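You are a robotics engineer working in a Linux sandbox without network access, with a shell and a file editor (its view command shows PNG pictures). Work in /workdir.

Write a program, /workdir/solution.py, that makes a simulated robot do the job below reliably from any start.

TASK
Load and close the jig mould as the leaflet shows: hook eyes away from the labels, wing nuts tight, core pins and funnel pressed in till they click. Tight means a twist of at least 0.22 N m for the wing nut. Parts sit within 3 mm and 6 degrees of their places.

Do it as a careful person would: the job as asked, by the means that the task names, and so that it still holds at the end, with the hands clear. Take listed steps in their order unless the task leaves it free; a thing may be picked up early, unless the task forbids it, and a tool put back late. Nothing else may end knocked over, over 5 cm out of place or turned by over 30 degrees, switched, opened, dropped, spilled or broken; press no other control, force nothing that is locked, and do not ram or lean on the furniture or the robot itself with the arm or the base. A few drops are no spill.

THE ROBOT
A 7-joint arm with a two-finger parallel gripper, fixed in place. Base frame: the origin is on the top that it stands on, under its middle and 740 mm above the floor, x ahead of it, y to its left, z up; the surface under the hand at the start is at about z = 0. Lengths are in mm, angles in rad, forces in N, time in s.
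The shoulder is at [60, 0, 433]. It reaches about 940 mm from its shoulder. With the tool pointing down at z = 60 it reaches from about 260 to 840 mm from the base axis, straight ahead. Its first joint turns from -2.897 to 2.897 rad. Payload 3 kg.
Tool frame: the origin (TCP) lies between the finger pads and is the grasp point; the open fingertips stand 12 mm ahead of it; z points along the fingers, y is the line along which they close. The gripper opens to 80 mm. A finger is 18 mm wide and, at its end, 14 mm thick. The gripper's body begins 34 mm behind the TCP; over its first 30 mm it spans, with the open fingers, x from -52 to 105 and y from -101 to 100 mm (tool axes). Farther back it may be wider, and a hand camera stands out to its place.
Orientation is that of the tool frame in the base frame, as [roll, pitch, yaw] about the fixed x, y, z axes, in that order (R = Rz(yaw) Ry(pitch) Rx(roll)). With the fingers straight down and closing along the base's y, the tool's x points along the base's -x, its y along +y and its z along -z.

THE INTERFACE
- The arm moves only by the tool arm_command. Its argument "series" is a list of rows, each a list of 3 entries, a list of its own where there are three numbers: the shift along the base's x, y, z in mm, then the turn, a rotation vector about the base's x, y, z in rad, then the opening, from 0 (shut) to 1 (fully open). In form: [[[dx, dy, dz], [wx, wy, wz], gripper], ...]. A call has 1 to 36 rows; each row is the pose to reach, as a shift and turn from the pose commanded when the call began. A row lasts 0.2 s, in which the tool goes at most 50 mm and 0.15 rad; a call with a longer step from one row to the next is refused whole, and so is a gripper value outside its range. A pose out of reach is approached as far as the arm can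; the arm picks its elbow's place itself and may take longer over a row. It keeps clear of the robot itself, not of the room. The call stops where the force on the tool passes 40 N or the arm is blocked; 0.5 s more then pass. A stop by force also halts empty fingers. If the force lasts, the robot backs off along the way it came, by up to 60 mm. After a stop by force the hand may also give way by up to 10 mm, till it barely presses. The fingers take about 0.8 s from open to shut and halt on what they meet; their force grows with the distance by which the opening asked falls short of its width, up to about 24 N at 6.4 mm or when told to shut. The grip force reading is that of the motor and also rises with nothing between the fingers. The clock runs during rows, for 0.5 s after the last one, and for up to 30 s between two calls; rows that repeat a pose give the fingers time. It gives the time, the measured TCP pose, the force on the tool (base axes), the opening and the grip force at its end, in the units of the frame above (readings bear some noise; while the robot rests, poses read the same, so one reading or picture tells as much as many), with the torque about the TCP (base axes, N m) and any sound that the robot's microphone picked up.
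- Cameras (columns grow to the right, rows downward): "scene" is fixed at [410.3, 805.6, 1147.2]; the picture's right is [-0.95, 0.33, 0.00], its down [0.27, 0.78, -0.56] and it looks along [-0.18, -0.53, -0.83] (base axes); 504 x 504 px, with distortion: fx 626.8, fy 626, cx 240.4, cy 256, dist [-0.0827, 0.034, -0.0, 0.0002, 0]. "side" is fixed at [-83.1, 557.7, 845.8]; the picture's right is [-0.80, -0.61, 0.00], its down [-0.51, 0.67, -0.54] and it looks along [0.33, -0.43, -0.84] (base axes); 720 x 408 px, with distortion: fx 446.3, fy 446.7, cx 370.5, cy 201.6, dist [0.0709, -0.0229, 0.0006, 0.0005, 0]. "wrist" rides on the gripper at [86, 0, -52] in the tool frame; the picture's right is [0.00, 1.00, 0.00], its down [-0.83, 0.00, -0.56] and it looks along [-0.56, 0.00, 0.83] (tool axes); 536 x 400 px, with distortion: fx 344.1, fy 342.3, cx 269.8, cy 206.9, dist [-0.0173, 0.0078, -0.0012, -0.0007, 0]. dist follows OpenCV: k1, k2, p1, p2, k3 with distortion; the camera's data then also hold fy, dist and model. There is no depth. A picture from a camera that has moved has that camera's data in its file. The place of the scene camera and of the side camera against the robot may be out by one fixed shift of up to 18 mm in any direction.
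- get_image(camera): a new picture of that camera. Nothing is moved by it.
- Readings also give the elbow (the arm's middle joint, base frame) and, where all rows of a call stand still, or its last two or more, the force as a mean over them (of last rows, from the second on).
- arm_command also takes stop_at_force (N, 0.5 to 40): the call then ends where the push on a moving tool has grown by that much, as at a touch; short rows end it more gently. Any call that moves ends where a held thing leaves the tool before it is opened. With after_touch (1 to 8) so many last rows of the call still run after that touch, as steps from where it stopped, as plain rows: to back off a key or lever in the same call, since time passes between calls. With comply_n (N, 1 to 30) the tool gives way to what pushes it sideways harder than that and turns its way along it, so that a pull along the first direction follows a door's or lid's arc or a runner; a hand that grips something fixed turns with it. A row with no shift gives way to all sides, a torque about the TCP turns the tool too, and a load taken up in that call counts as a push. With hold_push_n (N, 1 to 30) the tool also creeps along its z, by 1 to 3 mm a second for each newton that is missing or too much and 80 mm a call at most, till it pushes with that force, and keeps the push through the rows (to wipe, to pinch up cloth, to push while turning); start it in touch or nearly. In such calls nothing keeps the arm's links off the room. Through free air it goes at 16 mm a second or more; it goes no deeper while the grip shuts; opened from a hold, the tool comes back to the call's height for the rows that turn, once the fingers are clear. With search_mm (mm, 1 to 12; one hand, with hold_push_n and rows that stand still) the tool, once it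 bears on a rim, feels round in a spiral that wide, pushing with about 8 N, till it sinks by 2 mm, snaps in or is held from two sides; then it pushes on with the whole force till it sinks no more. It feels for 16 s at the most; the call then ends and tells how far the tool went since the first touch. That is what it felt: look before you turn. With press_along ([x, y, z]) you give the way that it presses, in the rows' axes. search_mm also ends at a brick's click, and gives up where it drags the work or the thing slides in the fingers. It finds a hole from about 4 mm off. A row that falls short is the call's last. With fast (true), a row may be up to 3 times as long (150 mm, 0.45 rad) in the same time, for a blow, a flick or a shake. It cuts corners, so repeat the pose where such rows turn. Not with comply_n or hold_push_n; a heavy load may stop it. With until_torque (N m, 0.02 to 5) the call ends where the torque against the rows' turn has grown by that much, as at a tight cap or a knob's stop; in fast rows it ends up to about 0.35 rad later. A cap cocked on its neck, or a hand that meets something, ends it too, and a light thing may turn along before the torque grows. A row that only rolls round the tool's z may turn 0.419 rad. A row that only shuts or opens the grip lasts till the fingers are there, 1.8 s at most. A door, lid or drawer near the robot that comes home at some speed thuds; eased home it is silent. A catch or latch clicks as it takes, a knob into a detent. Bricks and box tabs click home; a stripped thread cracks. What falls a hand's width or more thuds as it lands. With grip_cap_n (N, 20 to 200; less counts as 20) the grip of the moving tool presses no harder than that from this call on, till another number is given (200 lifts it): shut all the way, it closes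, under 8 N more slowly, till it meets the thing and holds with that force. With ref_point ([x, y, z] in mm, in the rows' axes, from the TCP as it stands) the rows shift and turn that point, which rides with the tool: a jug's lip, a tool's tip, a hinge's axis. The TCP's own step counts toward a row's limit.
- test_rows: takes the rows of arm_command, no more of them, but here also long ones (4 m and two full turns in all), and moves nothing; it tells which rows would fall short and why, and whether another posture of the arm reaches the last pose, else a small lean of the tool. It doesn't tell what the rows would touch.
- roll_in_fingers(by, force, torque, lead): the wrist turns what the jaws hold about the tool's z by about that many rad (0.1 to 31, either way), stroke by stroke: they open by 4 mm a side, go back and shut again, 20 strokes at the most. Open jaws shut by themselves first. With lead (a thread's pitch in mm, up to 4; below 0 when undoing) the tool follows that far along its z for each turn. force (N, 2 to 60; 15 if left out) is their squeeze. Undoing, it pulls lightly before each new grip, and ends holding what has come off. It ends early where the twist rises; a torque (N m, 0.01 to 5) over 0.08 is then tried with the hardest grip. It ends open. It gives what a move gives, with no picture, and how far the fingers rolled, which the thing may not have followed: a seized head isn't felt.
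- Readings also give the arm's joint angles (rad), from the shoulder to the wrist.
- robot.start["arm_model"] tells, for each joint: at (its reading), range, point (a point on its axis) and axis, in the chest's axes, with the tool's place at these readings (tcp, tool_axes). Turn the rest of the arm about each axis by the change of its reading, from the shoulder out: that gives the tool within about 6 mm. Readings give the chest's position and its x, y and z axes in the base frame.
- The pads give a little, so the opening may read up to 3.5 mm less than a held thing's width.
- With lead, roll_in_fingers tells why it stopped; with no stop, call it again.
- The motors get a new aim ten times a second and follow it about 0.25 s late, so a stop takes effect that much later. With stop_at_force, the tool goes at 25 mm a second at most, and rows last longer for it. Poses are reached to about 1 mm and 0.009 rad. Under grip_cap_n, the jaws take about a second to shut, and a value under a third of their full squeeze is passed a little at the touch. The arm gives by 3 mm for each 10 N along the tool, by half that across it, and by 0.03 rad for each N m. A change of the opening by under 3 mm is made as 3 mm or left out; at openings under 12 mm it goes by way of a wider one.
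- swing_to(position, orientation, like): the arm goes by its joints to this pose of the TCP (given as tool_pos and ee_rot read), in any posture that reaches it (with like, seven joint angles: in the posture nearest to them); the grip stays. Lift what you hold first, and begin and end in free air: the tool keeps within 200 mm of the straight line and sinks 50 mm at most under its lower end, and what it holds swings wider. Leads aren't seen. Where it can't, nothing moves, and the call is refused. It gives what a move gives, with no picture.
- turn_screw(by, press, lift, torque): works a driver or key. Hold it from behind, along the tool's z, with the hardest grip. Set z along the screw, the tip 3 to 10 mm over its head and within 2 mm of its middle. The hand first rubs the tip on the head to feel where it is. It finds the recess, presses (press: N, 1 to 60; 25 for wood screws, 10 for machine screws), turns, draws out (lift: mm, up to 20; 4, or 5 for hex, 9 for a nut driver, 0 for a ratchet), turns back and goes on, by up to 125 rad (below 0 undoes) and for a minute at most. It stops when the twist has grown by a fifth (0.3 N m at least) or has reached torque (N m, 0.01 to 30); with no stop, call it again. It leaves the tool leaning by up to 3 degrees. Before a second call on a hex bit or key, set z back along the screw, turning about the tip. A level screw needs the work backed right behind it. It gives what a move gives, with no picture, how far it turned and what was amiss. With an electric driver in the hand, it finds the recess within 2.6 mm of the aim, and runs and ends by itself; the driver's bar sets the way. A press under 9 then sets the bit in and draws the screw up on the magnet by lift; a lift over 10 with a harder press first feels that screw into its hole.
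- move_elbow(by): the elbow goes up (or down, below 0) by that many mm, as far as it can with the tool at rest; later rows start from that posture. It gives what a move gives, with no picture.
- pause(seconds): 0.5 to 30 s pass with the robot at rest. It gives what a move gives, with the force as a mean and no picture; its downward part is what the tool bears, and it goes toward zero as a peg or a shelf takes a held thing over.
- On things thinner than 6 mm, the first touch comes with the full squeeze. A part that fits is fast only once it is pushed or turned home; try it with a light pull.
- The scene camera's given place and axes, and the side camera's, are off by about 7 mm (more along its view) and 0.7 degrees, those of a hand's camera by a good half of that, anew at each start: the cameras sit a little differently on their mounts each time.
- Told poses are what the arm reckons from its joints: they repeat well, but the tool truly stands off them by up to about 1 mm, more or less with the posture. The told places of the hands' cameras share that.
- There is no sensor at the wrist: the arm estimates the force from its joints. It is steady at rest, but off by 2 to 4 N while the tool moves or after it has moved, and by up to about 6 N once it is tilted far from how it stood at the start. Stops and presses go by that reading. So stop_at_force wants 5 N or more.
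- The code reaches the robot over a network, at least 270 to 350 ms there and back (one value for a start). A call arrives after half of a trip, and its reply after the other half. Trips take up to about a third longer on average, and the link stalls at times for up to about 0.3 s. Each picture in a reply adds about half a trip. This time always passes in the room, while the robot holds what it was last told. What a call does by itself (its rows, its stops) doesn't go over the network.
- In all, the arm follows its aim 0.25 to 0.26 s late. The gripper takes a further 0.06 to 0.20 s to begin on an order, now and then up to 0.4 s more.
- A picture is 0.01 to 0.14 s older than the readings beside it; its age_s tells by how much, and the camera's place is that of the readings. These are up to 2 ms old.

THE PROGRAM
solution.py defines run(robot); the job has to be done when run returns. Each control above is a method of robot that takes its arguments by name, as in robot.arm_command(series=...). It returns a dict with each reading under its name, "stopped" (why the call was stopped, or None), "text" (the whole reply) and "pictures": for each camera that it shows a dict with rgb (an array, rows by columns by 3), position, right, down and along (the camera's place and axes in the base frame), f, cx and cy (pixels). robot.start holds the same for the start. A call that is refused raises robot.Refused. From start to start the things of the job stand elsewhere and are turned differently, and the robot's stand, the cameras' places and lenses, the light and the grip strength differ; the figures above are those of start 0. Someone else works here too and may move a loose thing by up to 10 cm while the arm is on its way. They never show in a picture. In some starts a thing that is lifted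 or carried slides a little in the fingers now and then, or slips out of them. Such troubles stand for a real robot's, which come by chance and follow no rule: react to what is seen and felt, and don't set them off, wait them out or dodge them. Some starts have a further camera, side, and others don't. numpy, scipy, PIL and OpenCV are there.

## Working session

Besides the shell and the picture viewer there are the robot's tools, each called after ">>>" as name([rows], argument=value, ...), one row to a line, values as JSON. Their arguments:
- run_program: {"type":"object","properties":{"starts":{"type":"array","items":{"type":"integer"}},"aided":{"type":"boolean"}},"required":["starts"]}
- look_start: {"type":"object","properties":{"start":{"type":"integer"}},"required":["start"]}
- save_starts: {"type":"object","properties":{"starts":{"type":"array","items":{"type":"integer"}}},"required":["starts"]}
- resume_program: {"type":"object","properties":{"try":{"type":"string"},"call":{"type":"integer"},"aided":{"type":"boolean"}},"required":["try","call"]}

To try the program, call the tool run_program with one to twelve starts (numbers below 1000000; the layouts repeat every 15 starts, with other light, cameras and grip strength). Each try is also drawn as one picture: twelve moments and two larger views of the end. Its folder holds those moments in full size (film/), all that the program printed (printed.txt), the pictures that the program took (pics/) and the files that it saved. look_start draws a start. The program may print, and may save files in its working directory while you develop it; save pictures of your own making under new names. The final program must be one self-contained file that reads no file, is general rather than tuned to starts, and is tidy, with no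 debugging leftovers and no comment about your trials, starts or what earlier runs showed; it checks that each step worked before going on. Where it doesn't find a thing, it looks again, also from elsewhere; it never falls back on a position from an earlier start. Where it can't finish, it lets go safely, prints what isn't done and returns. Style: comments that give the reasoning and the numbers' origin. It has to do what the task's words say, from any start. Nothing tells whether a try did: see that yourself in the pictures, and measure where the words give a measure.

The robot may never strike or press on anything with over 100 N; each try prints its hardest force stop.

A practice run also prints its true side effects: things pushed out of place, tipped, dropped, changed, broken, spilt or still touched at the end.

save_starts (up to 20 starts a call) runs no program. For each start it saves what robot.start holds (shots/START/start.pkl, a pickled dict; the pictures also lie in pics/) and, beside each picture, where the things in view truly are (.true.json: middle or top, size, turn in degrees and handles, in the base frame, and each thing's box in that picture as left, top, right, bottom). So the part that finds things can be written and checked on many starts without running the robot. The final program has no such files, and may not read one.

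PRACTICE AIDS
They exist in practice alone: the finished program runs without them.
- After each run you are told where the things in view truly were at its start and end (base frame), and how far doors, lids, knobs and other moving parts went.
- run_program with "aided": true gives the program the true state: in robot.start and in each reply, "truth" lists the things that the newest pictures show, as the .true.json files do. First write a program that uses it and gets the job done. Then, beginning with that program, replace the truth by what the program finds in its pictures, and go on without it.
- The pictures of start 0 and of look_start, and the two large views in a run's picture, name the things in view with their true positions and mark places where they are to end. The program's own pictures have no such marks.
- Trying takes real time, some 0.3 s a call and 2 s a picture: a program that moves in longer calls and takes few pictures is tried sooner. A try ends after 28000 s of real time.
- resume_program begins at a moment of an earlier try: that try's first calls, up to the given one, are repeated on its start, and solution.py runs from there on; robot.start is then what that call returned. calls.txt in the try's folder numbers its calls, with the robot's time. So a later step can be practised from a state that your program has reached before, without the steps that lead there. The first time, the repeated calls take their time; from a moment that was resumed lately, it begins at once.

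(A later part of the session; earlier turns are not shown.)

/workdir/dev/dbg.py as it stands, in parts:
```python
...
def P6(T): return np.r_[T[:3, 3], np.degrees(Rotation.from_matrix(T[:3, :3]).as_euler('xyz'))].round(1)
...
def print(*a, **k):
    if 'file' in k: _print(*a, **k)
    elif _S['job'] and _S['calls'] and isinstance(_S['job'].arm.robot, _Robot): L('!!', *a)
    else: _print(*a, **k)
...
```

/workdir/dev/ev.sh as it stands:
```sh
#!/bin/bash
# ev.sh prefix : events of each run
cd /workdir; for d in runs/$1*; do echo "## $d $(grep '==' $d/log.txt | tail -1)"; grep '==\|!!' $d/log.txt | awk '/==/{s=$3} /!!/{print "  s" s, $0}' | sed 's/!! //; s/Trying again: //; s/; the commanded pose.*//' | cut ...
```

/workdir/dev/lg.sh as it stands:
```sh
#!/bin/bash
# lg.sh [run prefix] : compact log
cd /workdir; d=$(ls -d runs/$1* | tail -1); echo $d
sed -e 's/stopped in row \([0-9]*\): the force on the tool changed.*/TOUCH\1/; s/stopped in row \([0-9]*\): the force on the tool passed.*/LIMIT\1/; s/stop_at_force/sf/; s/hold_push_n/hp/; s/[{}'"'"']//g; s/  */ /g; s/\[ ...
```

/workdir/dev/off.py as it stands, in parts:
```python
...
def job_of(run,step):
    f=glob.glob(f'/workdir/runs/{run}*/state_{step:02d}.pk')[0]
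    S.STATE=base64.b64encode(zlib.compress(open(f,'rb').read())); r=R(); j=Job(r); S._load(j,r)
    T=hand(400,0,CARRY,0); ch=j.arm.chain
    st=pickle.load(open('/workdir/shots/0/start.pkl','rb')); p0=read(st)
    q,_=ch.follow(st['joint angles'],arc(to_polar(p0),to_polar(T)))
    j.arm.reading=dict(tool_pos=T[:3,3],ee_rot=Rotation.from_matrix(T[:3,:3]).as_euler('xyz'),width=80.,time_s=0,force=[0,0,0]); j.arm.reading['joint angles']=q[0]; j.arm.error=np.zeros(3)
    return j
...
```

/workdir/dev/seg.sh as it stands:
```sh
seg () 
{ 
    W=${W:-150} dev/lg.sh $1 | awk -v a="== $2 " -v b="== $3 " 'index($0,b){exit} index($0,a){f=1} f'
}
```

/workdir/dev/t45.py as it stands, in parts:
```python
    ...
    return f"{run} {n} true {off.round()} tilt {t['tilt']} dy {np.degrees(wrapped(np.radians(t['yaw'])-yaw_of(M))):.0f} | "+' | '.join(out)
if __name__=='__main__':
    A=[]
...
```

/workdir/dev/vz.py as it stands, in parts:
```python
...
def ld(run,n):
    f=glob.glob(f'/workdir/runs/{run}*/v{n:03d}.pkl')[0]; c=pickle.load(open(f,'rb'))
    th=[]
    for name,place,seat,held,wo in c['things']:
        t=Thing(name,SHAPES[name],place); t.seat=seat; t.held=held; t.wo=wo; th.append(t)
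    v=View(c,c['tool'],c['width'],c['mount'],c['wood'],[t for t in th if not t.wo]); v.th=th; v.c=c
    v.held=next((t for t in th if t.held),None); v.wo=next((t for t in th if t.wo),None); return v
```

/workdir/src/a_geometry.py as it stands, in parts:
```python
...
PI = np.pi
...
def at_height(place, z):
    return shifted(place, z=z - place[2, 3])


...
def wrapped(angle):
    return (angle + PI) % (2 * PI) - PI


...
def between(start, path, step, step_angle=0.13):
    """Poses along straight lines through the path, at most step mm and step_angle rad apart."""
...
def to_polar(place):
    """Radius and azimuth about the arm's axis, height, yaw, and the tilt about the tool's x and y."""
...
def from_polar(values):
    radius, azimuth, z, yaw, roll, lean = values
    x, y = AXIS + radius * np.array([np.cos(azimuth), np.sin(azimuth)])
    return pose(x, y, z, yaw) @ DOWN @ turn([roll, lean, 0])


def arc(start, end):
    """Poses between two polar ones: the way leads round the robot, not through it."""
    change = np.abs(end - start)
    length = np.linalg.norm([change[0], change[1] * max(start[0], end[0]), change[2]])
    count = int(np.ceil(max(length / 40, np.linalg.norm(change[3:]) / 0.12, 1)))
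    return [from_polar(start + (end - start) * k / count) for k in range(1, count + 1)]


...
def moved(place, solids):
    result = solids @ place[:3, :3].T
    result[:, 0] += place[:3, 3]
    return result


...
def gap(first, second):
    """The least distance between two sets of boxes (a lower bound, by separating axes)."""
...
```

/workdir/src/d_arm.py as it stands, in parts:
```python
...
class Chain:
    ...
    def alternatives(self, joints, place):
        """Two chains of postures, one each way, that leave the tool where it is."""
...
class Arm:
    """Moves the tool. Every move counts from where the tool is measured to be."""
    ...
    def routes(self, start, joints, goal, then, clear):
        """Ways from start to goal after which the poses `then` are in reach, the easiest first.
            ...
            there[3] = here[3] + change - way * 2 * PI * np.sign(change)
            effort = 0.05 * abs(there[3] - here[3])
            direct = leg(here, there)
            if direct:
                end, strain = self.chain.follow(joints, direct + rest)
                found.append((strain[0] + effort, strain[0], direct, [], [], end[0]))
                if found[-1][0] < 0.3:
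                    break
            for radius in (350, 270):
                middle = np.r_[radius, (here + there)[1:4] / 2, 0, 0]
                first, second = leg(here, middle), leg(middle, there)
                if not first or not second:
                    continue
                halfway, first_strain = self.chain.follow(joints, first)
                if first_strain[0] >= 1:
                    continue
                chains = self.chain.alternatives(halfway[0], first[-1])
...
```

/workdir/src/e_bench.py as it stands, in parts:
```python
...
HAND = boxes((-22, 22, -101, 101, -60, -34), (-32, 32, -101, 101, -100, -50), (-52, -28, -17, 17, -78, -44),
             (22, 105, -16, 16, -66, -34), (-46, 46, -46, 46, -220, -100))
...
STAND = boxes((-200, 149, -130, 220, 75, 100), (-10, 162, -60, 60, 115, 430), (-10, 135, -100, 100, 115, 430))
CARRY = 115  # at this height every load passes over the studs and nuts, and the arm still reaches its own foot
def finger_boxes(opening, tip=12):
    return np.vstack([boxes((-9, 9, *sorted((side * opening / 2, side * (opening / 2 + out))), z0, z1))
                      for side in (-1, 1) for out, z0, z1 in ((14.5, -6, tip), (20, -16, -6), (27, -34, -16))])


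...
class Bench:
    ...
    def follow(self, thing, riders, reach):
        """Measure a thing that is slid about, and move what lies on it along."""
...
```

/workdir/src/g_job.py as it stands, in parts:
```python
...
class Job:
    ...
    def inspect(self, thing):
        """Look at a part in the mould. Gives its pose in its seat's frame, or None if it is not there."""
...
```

```bash
cd /workdir && . dev/seg.sh; seg 049_start140 6 9 | grep -v "swing\|cmd" | cut -c1-140 | tail -n +5 | head -90
```

```text
[434] picked hook [-9. 7.5 10.2 180. 0. 90.] w 0.8 q [-0.88 0.53 -0.73 2.63 -1.83 -0.36 -2.49]
[442] !! INJECTED hook f 1.0 [265. 150.] lean -0.35
[442] !! Trying again: injected.
[443] v58 seek hook [256.53 141.59 117.44]
[454] seen 0.68@[246. 138. 39.] 0.60@[247. 112. 33.] 0.59@[246. 138. 40.]
[470] seen 0.62@[304. 151. 10.] 0.61@[304. 143. 10.] 0.48@[308. 169. 3.]
[482] seen 0.07@[163. 296. 6.] 0.05@[163. 309. 7.] 0.04@[181. 284. 9.]
[494] seen 0.04@[178. 284. 1.] 0.03@[159. 306. 5.] 0.02@[158. 298. 9.]
[512] seen 0.47@[117. 23. 9.] 0.45@[220. 138. 35.] 0.40@[120. 25. 11.]
[529] seen 0.37@[244. 7. 34.] 0.34@[244. -4. 40.] 0.32@[234. -12. 31.]
[538] seen 0.29@[304. 114. 11.] 0.28@[304. 106. 10.] 0.23@[308. 107. 5.]
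[538] v79 refound hook [303.8 153.4 11.5 -168.1 -46.2 -13.1] err [62.6 16.4 -24.3] -93.4 cpu 310
[543] v80 measure hook True err [63.5 14.6 -24.3] -93.8
[545] v81 measure hook True err [65.4 15.2 -24.3] -97.5
[551] !! Trying again: the fingers did not close on the hook.
[552] v81 seek hook [307.1 150.2 10.43]
[562] seen 0.52@[248. 111. 35.] 0.46@[248. 111. 33.] 0.43@[307. 168. 1.]
[571] seen 0.76@[245. 139. 36.] 0.65@[245. 139. 35.] 0.37@[275. 84. 33.]
[580] seen 0.64@[304. 159. 10.] 0.53@[305. 146. 11.] 0.47@[305. 164. 8.]
[589] seen 0.10@[257. 207. 1.] 0.08@[269. 207. 1.] 0.08@[253. 207. 1.]
[603] seen 0.27@[207. 138. 65.] 0.21@[232. 141. 35.] 0.12@[207. 138. 63.]
[618] seen 0.46@[220. 141. 34.] 0.36@[220. 141. 34.] 0.36@[218. 139. 36.]
[627] seen 0.48@[244. 90. 38.] 0.45@[272. 96. 31.] 0.35@[272. 97. 32.]
[636] seen 0.68@[305. 58. 10.] 0.68@[305. 49. 9.] 0.68@[304. 46. 10.]
[636] v105 refound hook [305.9 55.6 9.5 -5.5 -46.7 7.1] err [60.1 -56.4 -22.8] 93.0 cpu 499
[641] v106 measure hook True err [60.3 -57.9 -22.8] 92.4
[643] v107 measure hook True err [61.8 -58.1 -22.8] 95.1
[649] !! Trying again: the fingers did not close on the hook.
[650] v107 seek hook [306.61 55.91 10.09]
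[660] seen 0.80@[247. 112. 31.] 0.60@[248. 111. 33.] 0.35@[290. 86. 2.]
[669] seen 0.68@[246. 139. 37.] 0.58@[247. 139. 37.] 0.46@[241. 135. 35.]
[678] seen 0.69@[306. 167. 9.] 0.56@[308. 168. 1.] 0.47@[405. 187. 10.]
[687] seen 0.29@[275. 190. 7.] 0.21@[291. 192. 28.] 0.21@[294. 186. 21.]
[700] seen 0.32@[206. 174. 56.] 0.29@[205. 146. 48.] 0.24@[207. 141. 42.]
[709] seen 0.50@[120. 49. 17.] 0.44@[207. 114. 39.] 0.44@[221. 148. 35.]
[721] seen 0.35@[236. -12. 31.] 0.29@[293. 62. 10.] 0.29@[292. 61. 9.]
[733] seen 0.80@[305. 112. 11.] 0.70@[304. 105. 9.] 0.36@[308. 109. 1.]
[733] v131 refound hook [304.4 113.6 11.4 -174.1 -48.6 -7.5] err [60.3 1.6 -22.4] -93.0 cpu 655
[738] v132 measure hook True err [60. 2. -22.4] -92.4
[740] v133 measure hook True err [62.6 2.1 -22.4] -91.7
[746] !! Trying again: the fingers did not close on the hook.
[747] v133 seek hook [307.53 112.12 10.51]
[760] seen 0.27@[305. 57. 8.] 0.22@[244. 90. 41.] 0.21@[290. 124. 3.]
[769] seen 0.37@[220. 140. 34.] 0.35@[246. 112. 32.] 0.29@[246. 112. 33.]
[787] seen 0.65@[304. 145. 11.] 0.62@[304. 159. 11.] 0.40@[306. 169. 1.]
[800] seen 0.14@[169. 318. 1.] 0.09@[177. 315. 11.] 0.07@[170. 317. 5.]
[812] seen 0.05@[177. 284. 1.] 0.03@[210. 132. 48.] 0.02@[159. 306. 5.]
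[829] seen 0.47@[218. 138. 36.] 0.38@[218. 138. 35.] 0.37@[218. 131. 35.]
[839] seen 0.39@[268. 3. 35.] 0.35@[336. 98. 22.] 0.34@[234. 42. 38.]
[849] seen 0.24@[308. 73. 5.] 0.21@[306. 65. 10.] 0.21@[308. 72. 5.]
[849] v157 refound hook [303.3 146.6 11.5 -173.6 -49.9 -5.6] err [62.2 9.6 -24.2] -89.7 cpu 806
[855] v158 measure hook True err [62.7 7.4 -24.2] -91.7
[857] v159 measure hook True err [64.9 9.3 -24.2] -93.6
[863] !! FAILED Trouble(Trouble(Lost(the fingers did not close on the hook))) 
[864] == 7 hook 3 t 1874.0 cpu 807 wall 2564 
[864] v159 seek hook [306.72 144.35 10.66]
[877] seen 0.58@[248. 111. 34.] 0.46@[247. 111. 33.] 0.26@[307. 168. 1.]
[886] seen 0.88@[247. 113. 33.] 0.67@[246. 138. 37.] 0.60@[246. 138. 36.]
[886] v165 refound hook [245.1 112.2 32.5 -0.8 -32.4 -89.6] err [0.1 0.7 0.4] -0.0 cpu 841
[891] v166 measure hook True err [-0. 0.5 0.4] -0.4
[893] v167 measure hook True err [-0. 0.5 0.4] -0.4
[897] closed hook w 0.8 of 7.590260568400026
[899] picked hook [15.8 29.1 5.7 166.5 -29.8 -155.4] w 0.8 q [-0.06 0.33 0.13 2.83 -2. 0.04 -3.]
[899] set aside 0
[899] set down [47. 331. 5.7 -0.8 -32.4 45.]
[908] v167 seek hook [45.15 331.97 6.64]
[919] seen 1.84@[52. 337. 1.] 1.82@[52. 337. 1.] 1.78@[52. 337. 1.]
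[919] v170 refound hook [54. 335.6 -0. 0. 0. 59.9] err [1. 0.6 0.1] -0.1 cpu 870
[925] v171 measure hook True err [0.9 1.1 0.1] -0.0
[927] v172 measure hook True err [1.6 0.6 0.1] 0.1
[931] closed hook w 0.8 of 1.2
[933] picked hook [-9. 11.5 9.6 180. 0. 90.] w 0.8 q [0.31 0.68 0.96 2.7 -1.53 0.55 -3.08]
[940] v173 held 0.72 [-0.4 -0. 3.6 -0. 0.1 0.] err [-1.2 0.5 -0.4] 0.1
[940] v173 mould 0.81 [245.32 66.45 0.43] -89.85
[943] v174 held 0.94 [-0.4 0. 3.5 -0.1 0.1 0.1] err [-1.2 0.8 -0.6] 0.1
[943] v174 mould 0.77 [245.69 66.43 0.58] -90.01
[945] let go at 1.2
[950] v175 mould 0.73 [245.29 66.49 0.59] -89.9
[950] v175 inspect [-0.4 0.5 0.3 -0.7 -0.2 0.5] err [-1.1 0.5 0.3] 0.1
[950] == 8 hook 4 t 2053.5 cpu 872 wall 2765 
[951] slide rack [130.5 -227.8 0. -0. 0. -109.8] [19.13 -46.19]
[956] v176 follow rack [130.1 -227.7 0. 0. 0. -109.8] 
[969] v177 follow rack [135.7 -269.7 -0. 0. 0. -105.8] 
[969] slid rack [19.13 -46.19] True
[977] v178 measure hook False err [-4.8 -15.7 0.4] 0.3
[977] !! Trying again: the hook is not where it was.
[986] v179 mould 0.88 [245. 66.2 0.1] -90.0
[1006] survey 5 views; mount [-1.6 -0.8 3.6 0.1 0.3 -0.2] strangers 16 cpu 891
[1006] mould base 245,66,-90; leaflet 501,105,-90; rack 139,-258,-106; cover 405,75,-72; funnel 392,-264,0; core pin 356,-216,-0; core pin 3
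[1006] slide rack [138.8 -258.5 -0. 0. 0. -105.9] [30. 0.]
```

```bash
cd /workdir/dev && cat t40.py; . ./seg.sh; cd ..; W=120 dev/ev.sh 049_start139 | awk '!s[$1 $3 $4 $5 $6 $7]++' | head -30
```

```text
from off import *
j=job_of('049_start139',4); b,h,a=j.bench,j.hands,j.arm
n=max(int(f[-7:-4]) for f in glob.glob('/workdir/runs/049_start139/v*.pkl')); v=ld('049_start139',n); print(n,P6(v.tool),to_polar(v.tool))
for t in b.things: print(t.name,P6(t.place).round(),t.astray)
q,_=a.chain.follow([0.286,0.52,-0.511,2.335,-2.498,-0.421,-0.899],[v.tool]*6); print(q,_)
a.reading.update(tool_pos=v.tool[:3,3],ee_rot=Rotation.from_matrix(v.tool[:3,:3]).as_euler('xyz')); a.reading['joint angles']=q[0]
az=to_polar(a.place)[1]
for aside in (0,.4,-.4,.8,-.8):
    goal=from_polar([350,az+aside,CARRY,az+aside,0,0]); print(aside,b.clear([goal,at_height(goal,330)]),b.clear([a.place]),len(a.routes(a.place,a.joints,goal,[at_height(goal,330)],b.clear)),len(a.routes(a.place,a.joints,goal,[at_height(goal,330)],lambda p:True)))
cv2.imwrite('/workdir/view/m1.png',top(j,[moved(v.tool,HAND)],k=.7))
## runs/049_start139 [501] == 32 clearing the hand t 906.8 cpu 1363 wall 2811 
  s1 [105] INJECTED red insert f 0.7 [254. 153.] lean 0.6
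  s1 [105] injected.
  s3 [289] DROP yellow insert at [244.3, 355.8, 43.3] t 516.8 
  s3 [298] the yellow insert is no longer in the fingers as it was.
  s3 [361] the arm stopped in row 21: the arm was blocked (arm near the robot's body).
  s3 [451] the yellow insert was not found again.
  s3 [500] the mould was not found again.
  s3 [501] FAILED Trouble(Lost('the yellow insert was not found again')) 
  s4 [501] no room can be made round the green insert.
  s4 [501] FAILED Trouble(NoWay('no room can be made round the green insert')) 
  s5 [501] no room can be made round the rack.
  s5 [501] FAILED Trouble(NoWay('no room can be made round the rack')) 
  s6 [501] no room can be made round the rack.
  s6 [501] FAILED Trouble(NoWay('no room can be made round the rack')) 
  s7 [501] FAILED IndexError('list index out of range') Traceback (most recent call last):
  s8 [501] FAILED IndexError('list index out of range') Traceback (most recent call last):
  s10 [501] no way to the dowel.
  s10 [501] FAILED Trouble(NoWay('no way to the dowel')) 
  s11 [501] no way to the dowel.
  s11 [501] FAILED Trouble(NoWay('no way to the dowel')) 
  s12 [501] no room can be made round the rack.
  s12 [501] FAILED Trouble(NoWay('no room can be made round the rack')) 
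  s13 [501] no room can be made round the rack.
  s13 [501] FAILED Trouble(NoWay('no room can be made round the rack')) 
  s14 [501] FAILED IndexError('list index out of range') t call last):
  s15 [501] FAILED IndexError('list index out of range') t call last):
  s16 [501] no way to the cover.
  s16 [501] FAILED Trouble(NoWay('no way to the cover')) 
  s17 [501] FAILED IndexError('list index out of range') 611, in _go_on
```

```bash
cd /workdir/dev && cat > t47.py <<'P'
from off import *
j=job_of('049_start139',4); b,h,a=j.bench,j.hands,j.arm
n=max(int(f[-7:-4]) for f in glob.glob('/workdir/runs/049_start139/v*.pkl')); v=ld('049_start139',n); print(n,P6(v.tool),to_polar(v.tool))
q,_=a.chain.follow([0.286,0.52,-0.511,2.335,-2.498,-0.421,-0.899],[v.tool]*6); print(q,_)
here=to_polar(v.tool); az=here[1]
for yawrel in (0,PI):
  for r in (270,310,350,400):
    for way in (0,1):
        there=np.r_[r,az,CARRY,az+yawrel,0,0]; c=wrapped(there[3]-here[3]); there[3]=here[3]+c-way*2*PI*np.sign(c)
        e,s=a.chain.follow(q[0],arc(here,there)); up=between(from_polar(there),[at_height(from_polar(there),330)],40); e2,s2=a.chain.follow(e[0],up)
        print(round(yawrel,1),r,way,e[0],s,e2[0],s2)
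for r in (270,310,350):
  for sh in (0,.25,.5):
    mid=np.r_[r,az,128,here[3]+sh*wrapped(az-here[3]),0,0]; e,s=a.chain.follow(q[0],arc(here,mid)); ch=a.chain.alternatives(e[0],from_polar(mid)); print(r,sh,e[0],s,[len(c) for c in ch],[c[-1] for c in ch if c])
P
python t47.py; sed -n 445,503p ../runs/049_start139/calls.txt | cut -c1-150 | head -20
```

```text
81 [ 361.98  -25.38  140.74 -179.73    0.16   30.24] [303.05  -0.08 140.74  -2.61   0.    -0.  ]
[[ 0.18  0.42 -0.39  2.48 -2.63 -0.32 -1.2 ]] [0.1]
0 270 0 [-0.15  0.43  0.21  2.57 -3.65 -0.18 -2.51] [13.98] [-0.87 -0.21  0.7   2.54 -2.95 -0.77 -3.38] [12.89]
0 270 1 [ 0.52  0.51 -0.83  2.81 -1.5  -0.37  1.32] [0.03] [ 1.72  0.45 -2.05  2.58 -2.6  -0.86  2.48] [6.64]
0 310 0 [-0.23  0.49  0.26  2.43 -3.62 -0.26 -2.59] [13.15] [-0.76 -0.05  0.66  2.4  -3.1  -0.78 -3.19] [12.06]
0 310 1 [ 0.7   0.72 -0.97  2.62 -1.66 -0.58  1.63] [1.37] [ 1.4   0.65 -1.81  2.49 -2.36 -1.    2.26] [10.64]
0 350 0 [-0.26  0.56  0.28  2.29 -3.59 -0.34 -2.66] [12.34] [-0.65  0.08  0.59  2.27 -3.2  -0.81 -3.08] [11.41]
0 350 1 [ 0.75  0.87 -1.01  2.46 -1.72 -0.71  1.79] [3.36] [ 1.23  0.74 -1.68  2.36 -2.28 -1.07  2.23] [13.24]
0 400 0 [-0.28  0.65  0.28  2.1  -3.55 -0.44 -2.74] [11.46] [-0.54  0.22  0.52  2.09 -3.29 -0.86 -3.  ] [10.76]
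0 400 1 [ 0.74  1.01 -1.04  2.26 -1.77 -0.84  1.94] [6.1] [ 1.07  0.83 -1.56  2.19 -2.21 -1.16  2.25] [16.56]
3.1 270 0 [ 0.02  0.42 -0.32  2.63 -2.33 -0.17 -0.99] [0.02] [ 1.16 -0.38 -1.04  2.56 -3.59 -0.83  0.55] [12.42]
3.1 270 1 [-0.48  0.41  0.66  2.83 -4.81 -0.25 -4.39] [57.78] [-1.81  0.54  2.01  2.59 -3.77 -0.9  -5.52] [35.93]
3.1 310 0 [ 0.17  0.5  -0.43  2.49 -2.34 -0.28 -0.91] [0.02] [ 1.18 -0.13 -1.2   2.41 -3.31 -0.79  0.2 ] [6.74]
3.1 310 1 [-0.78  0.65  0.89  2.62 -4.56 -0.5  -4.8 ] [45.65] [-1.6   0.56  1.81  2.47 -3.83 -0.94 -5.5 ] [36.41]
3.1 350 0 [ 0.26  0.58 -0.5   2.34 -2.35 -0.38 -0.84] [0.03] [ 0.96  0.14 -1.11  2.27 -2.97 -0.82 -0.18] [5.52]
3.1 350 1 [-0.83  0.78  0.94  2.45 -4.48 -0.62 -4.97] [42.35] [-1.41  0.63  1.65  2.35 -3.91 -1.01 -5.47] [36.75]
3.1 400 0 [ 0.31  0.69 -0.55  2.15 -2.37 -0.5  -0.76] [0.58] [ 0.76  0.32 -0.99  2.1  -2.79 -0.89 -0.35] [7.4]
3.1 400 1 [-0.84  0.92  0.96  2.24 -4.42 -0.75 -5.13] [39.7] [-1.22  0.71  1.49  2.17 -3.97 -1.08 -5.48] [36.06]
270 0 [ 0.06  0.39 -0.3   2.58 -2.59 -0.21 -1.28] [0.04] [2, 13] [array([ 0.01,  0.39, -0.2 ,  2.56, -2.77, -0.21, -1.06]), array([ 0.75,  0.61, -1.04,  2.79, -1.59, -0.52, -2.28])]
270 0.25 [-0.01  0.39 -0.16  2.55 -2.85 -0.21 -1.6 ] [1.13] [0, 16] [array([ 0.76,  0.62, -1.05,  2.79, -1.58, -0.53, -2.91])]
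270 0.5 [-0.07  0.39 -0.02  2.54 -3.11 -0.21 -1.92] [3.67] [0, 21] [array([ 0.9 ,  0.8 , -1.14,  2.79, -1.51, -0.71, -3.54])]
310 0 [ 0.14  0.46 -0.35  2.45 -2.6  -0.3  -1.23] [0.05] [2, 10] [array([ 0.06,  0.45, -0.23,  2.43, -2.78, -0.29, -1.03]), array([ 0.69,  0.65, -0.97,  2.61, -1.78, -0.54, -2.03])]
310 0.25 [ 0.03  0.45 -0.19  2.42 -2.84 -0.28 -1.59] [1.07] [0, 12] [array([ 0.63,  0.61, -0.93,  2.6 , -1.83, -0.5 , -2.63])]
310 0.5 [-0.06  0.45 -0.03  2.41 -3.09 -0.28 -1.94] [3.45] [0, 17] [array([ 0.79,  0.75, -1.06,  2.62, -1.69, -0.64, -3.34])]
350 0 [ 0.18  0.53 -0.38  2.31 -2.6  -0.38 -1.19] [0.07] [2, 7] [array([ 0.09,  0.52, -0.26,  2.29, -2.78, -0.36, -1.  ]), array([ 0.56,  0.66, -0.84,  2.42, -2.01, -0.53, -1.76])]
350 0.25 [ 0.06  0.52 -0.22  2.29 -2.83 -0.36 -1.57] [1.01] [0, 10] [array([ 0.58,  0.67, -0.86,  2.43, -1.98, -0.54, -2.42])]
350 0.5 [-0.05  0.52 -0.05  2.27 -3.07 -0.35 -1.95] [3.26] [0, 15] [array([ 0.73,  0.79, -1.01,  2.46, -1.81, -0.67, -3.17])]sed: can't read ../runs/049_start139/calls.txt: No such file or directory
```

```bash
cd /workdir/dev && cat > t48.py <<'P'
from off import *
import inspect,textwrap
from multiprocessing import Pool
j=job_of('049_start139',4); b,h,a=j.bench,j.hands,j.arm
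src=textwrap.dedent(inspect.getsource(Arm.routes))
def variant(new):
    g=dict(S.__dict__); exec(src.replace('for radius in (350, 270):',new),g); return g['routes']
V={'now':Arm.routes,'230':variant('for radius in (350, 270, 220):'),'only':variant('for radius in (330, 220):')}
SOL=np.vstack([HAND,finger_boxes(80)])
clear=lambda path: all(gap(moved(p,SOL),STAND)>2 for p in between(path[0],path,40))
def walk(seed):
    rng=np.random.default_rng(seed); P,q=a.place,a.joints; out=[]
    for k in range(14):
        az=rng.uniform(-1.3,1.3); g=from_polar([rng.choice([rng.uniform(170,330),rng.uniform(225,600)]),az,rng.choice([115,140]),rng.uniform(-PI,PI),0,rng.choice([0,0,0,.3,-.35,.84])])
        if not clear([g]): continue
        r=Arm.routes(a,P,q,g,[],clear)
        if not r: continue
        P,q=g,r[0][-1]; hub=from_polar([350,az,CARRY,az,0,0]); res=[]
        for f in V.values():
            t=time.process_time(); res.append(bool(f(a,P,q,hub,[at_height(hub,330)],clear)))
            if not res[-1]:
                ch=a.chain.alternatives(q,P); sw=[c[:len(c)*s//4] for s in (1,2,3) for c in ch if len(c)>3]
                res[-1]=.5*any(f(a,P,s[-1],hub,[at_height(hub,330)],clear) for s in sw)
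        out.append((to_polar(P),q,res))
    return out
if __name__=='__main__':
    with Pool(2) as p: R=sum(p.map(walk,range(16)),[])
    pickle.dump(R,open('t48.pk','wb'))
    X=np.array([r[2] for r in R],float); print(len(R),(X==0).mean(0),(X==.5).mean(0))
    for r in R:
        if min(r[2])==0: print(np.r_[r[0][[0,2]],wrapped(r[0][3]-r[0][1]),r[0][5]],r[1],r[2])
P
time OMP_NUM_THREADS=1 OPENBLAS_NUM_THREADS=1 timeout 570 python t48.py
```

```text
187 [0.01 0.01 0.01] [0.01 0.01 0.01]
[237.59 140.    -0.75   0.  ] [-1.16  0.3  -0.28  2.69 -2.67 -0.18 -3.  ] [0.0, True, True]
[290.36 140.    -2.49   0.84] [-1.42  1.23  0.77  2.74 -2.72  0.15 -2.59] [0.0, 0.0, 0.0]
real	0m52.845s
user	1m36.257s
sys	0m0.126s
```

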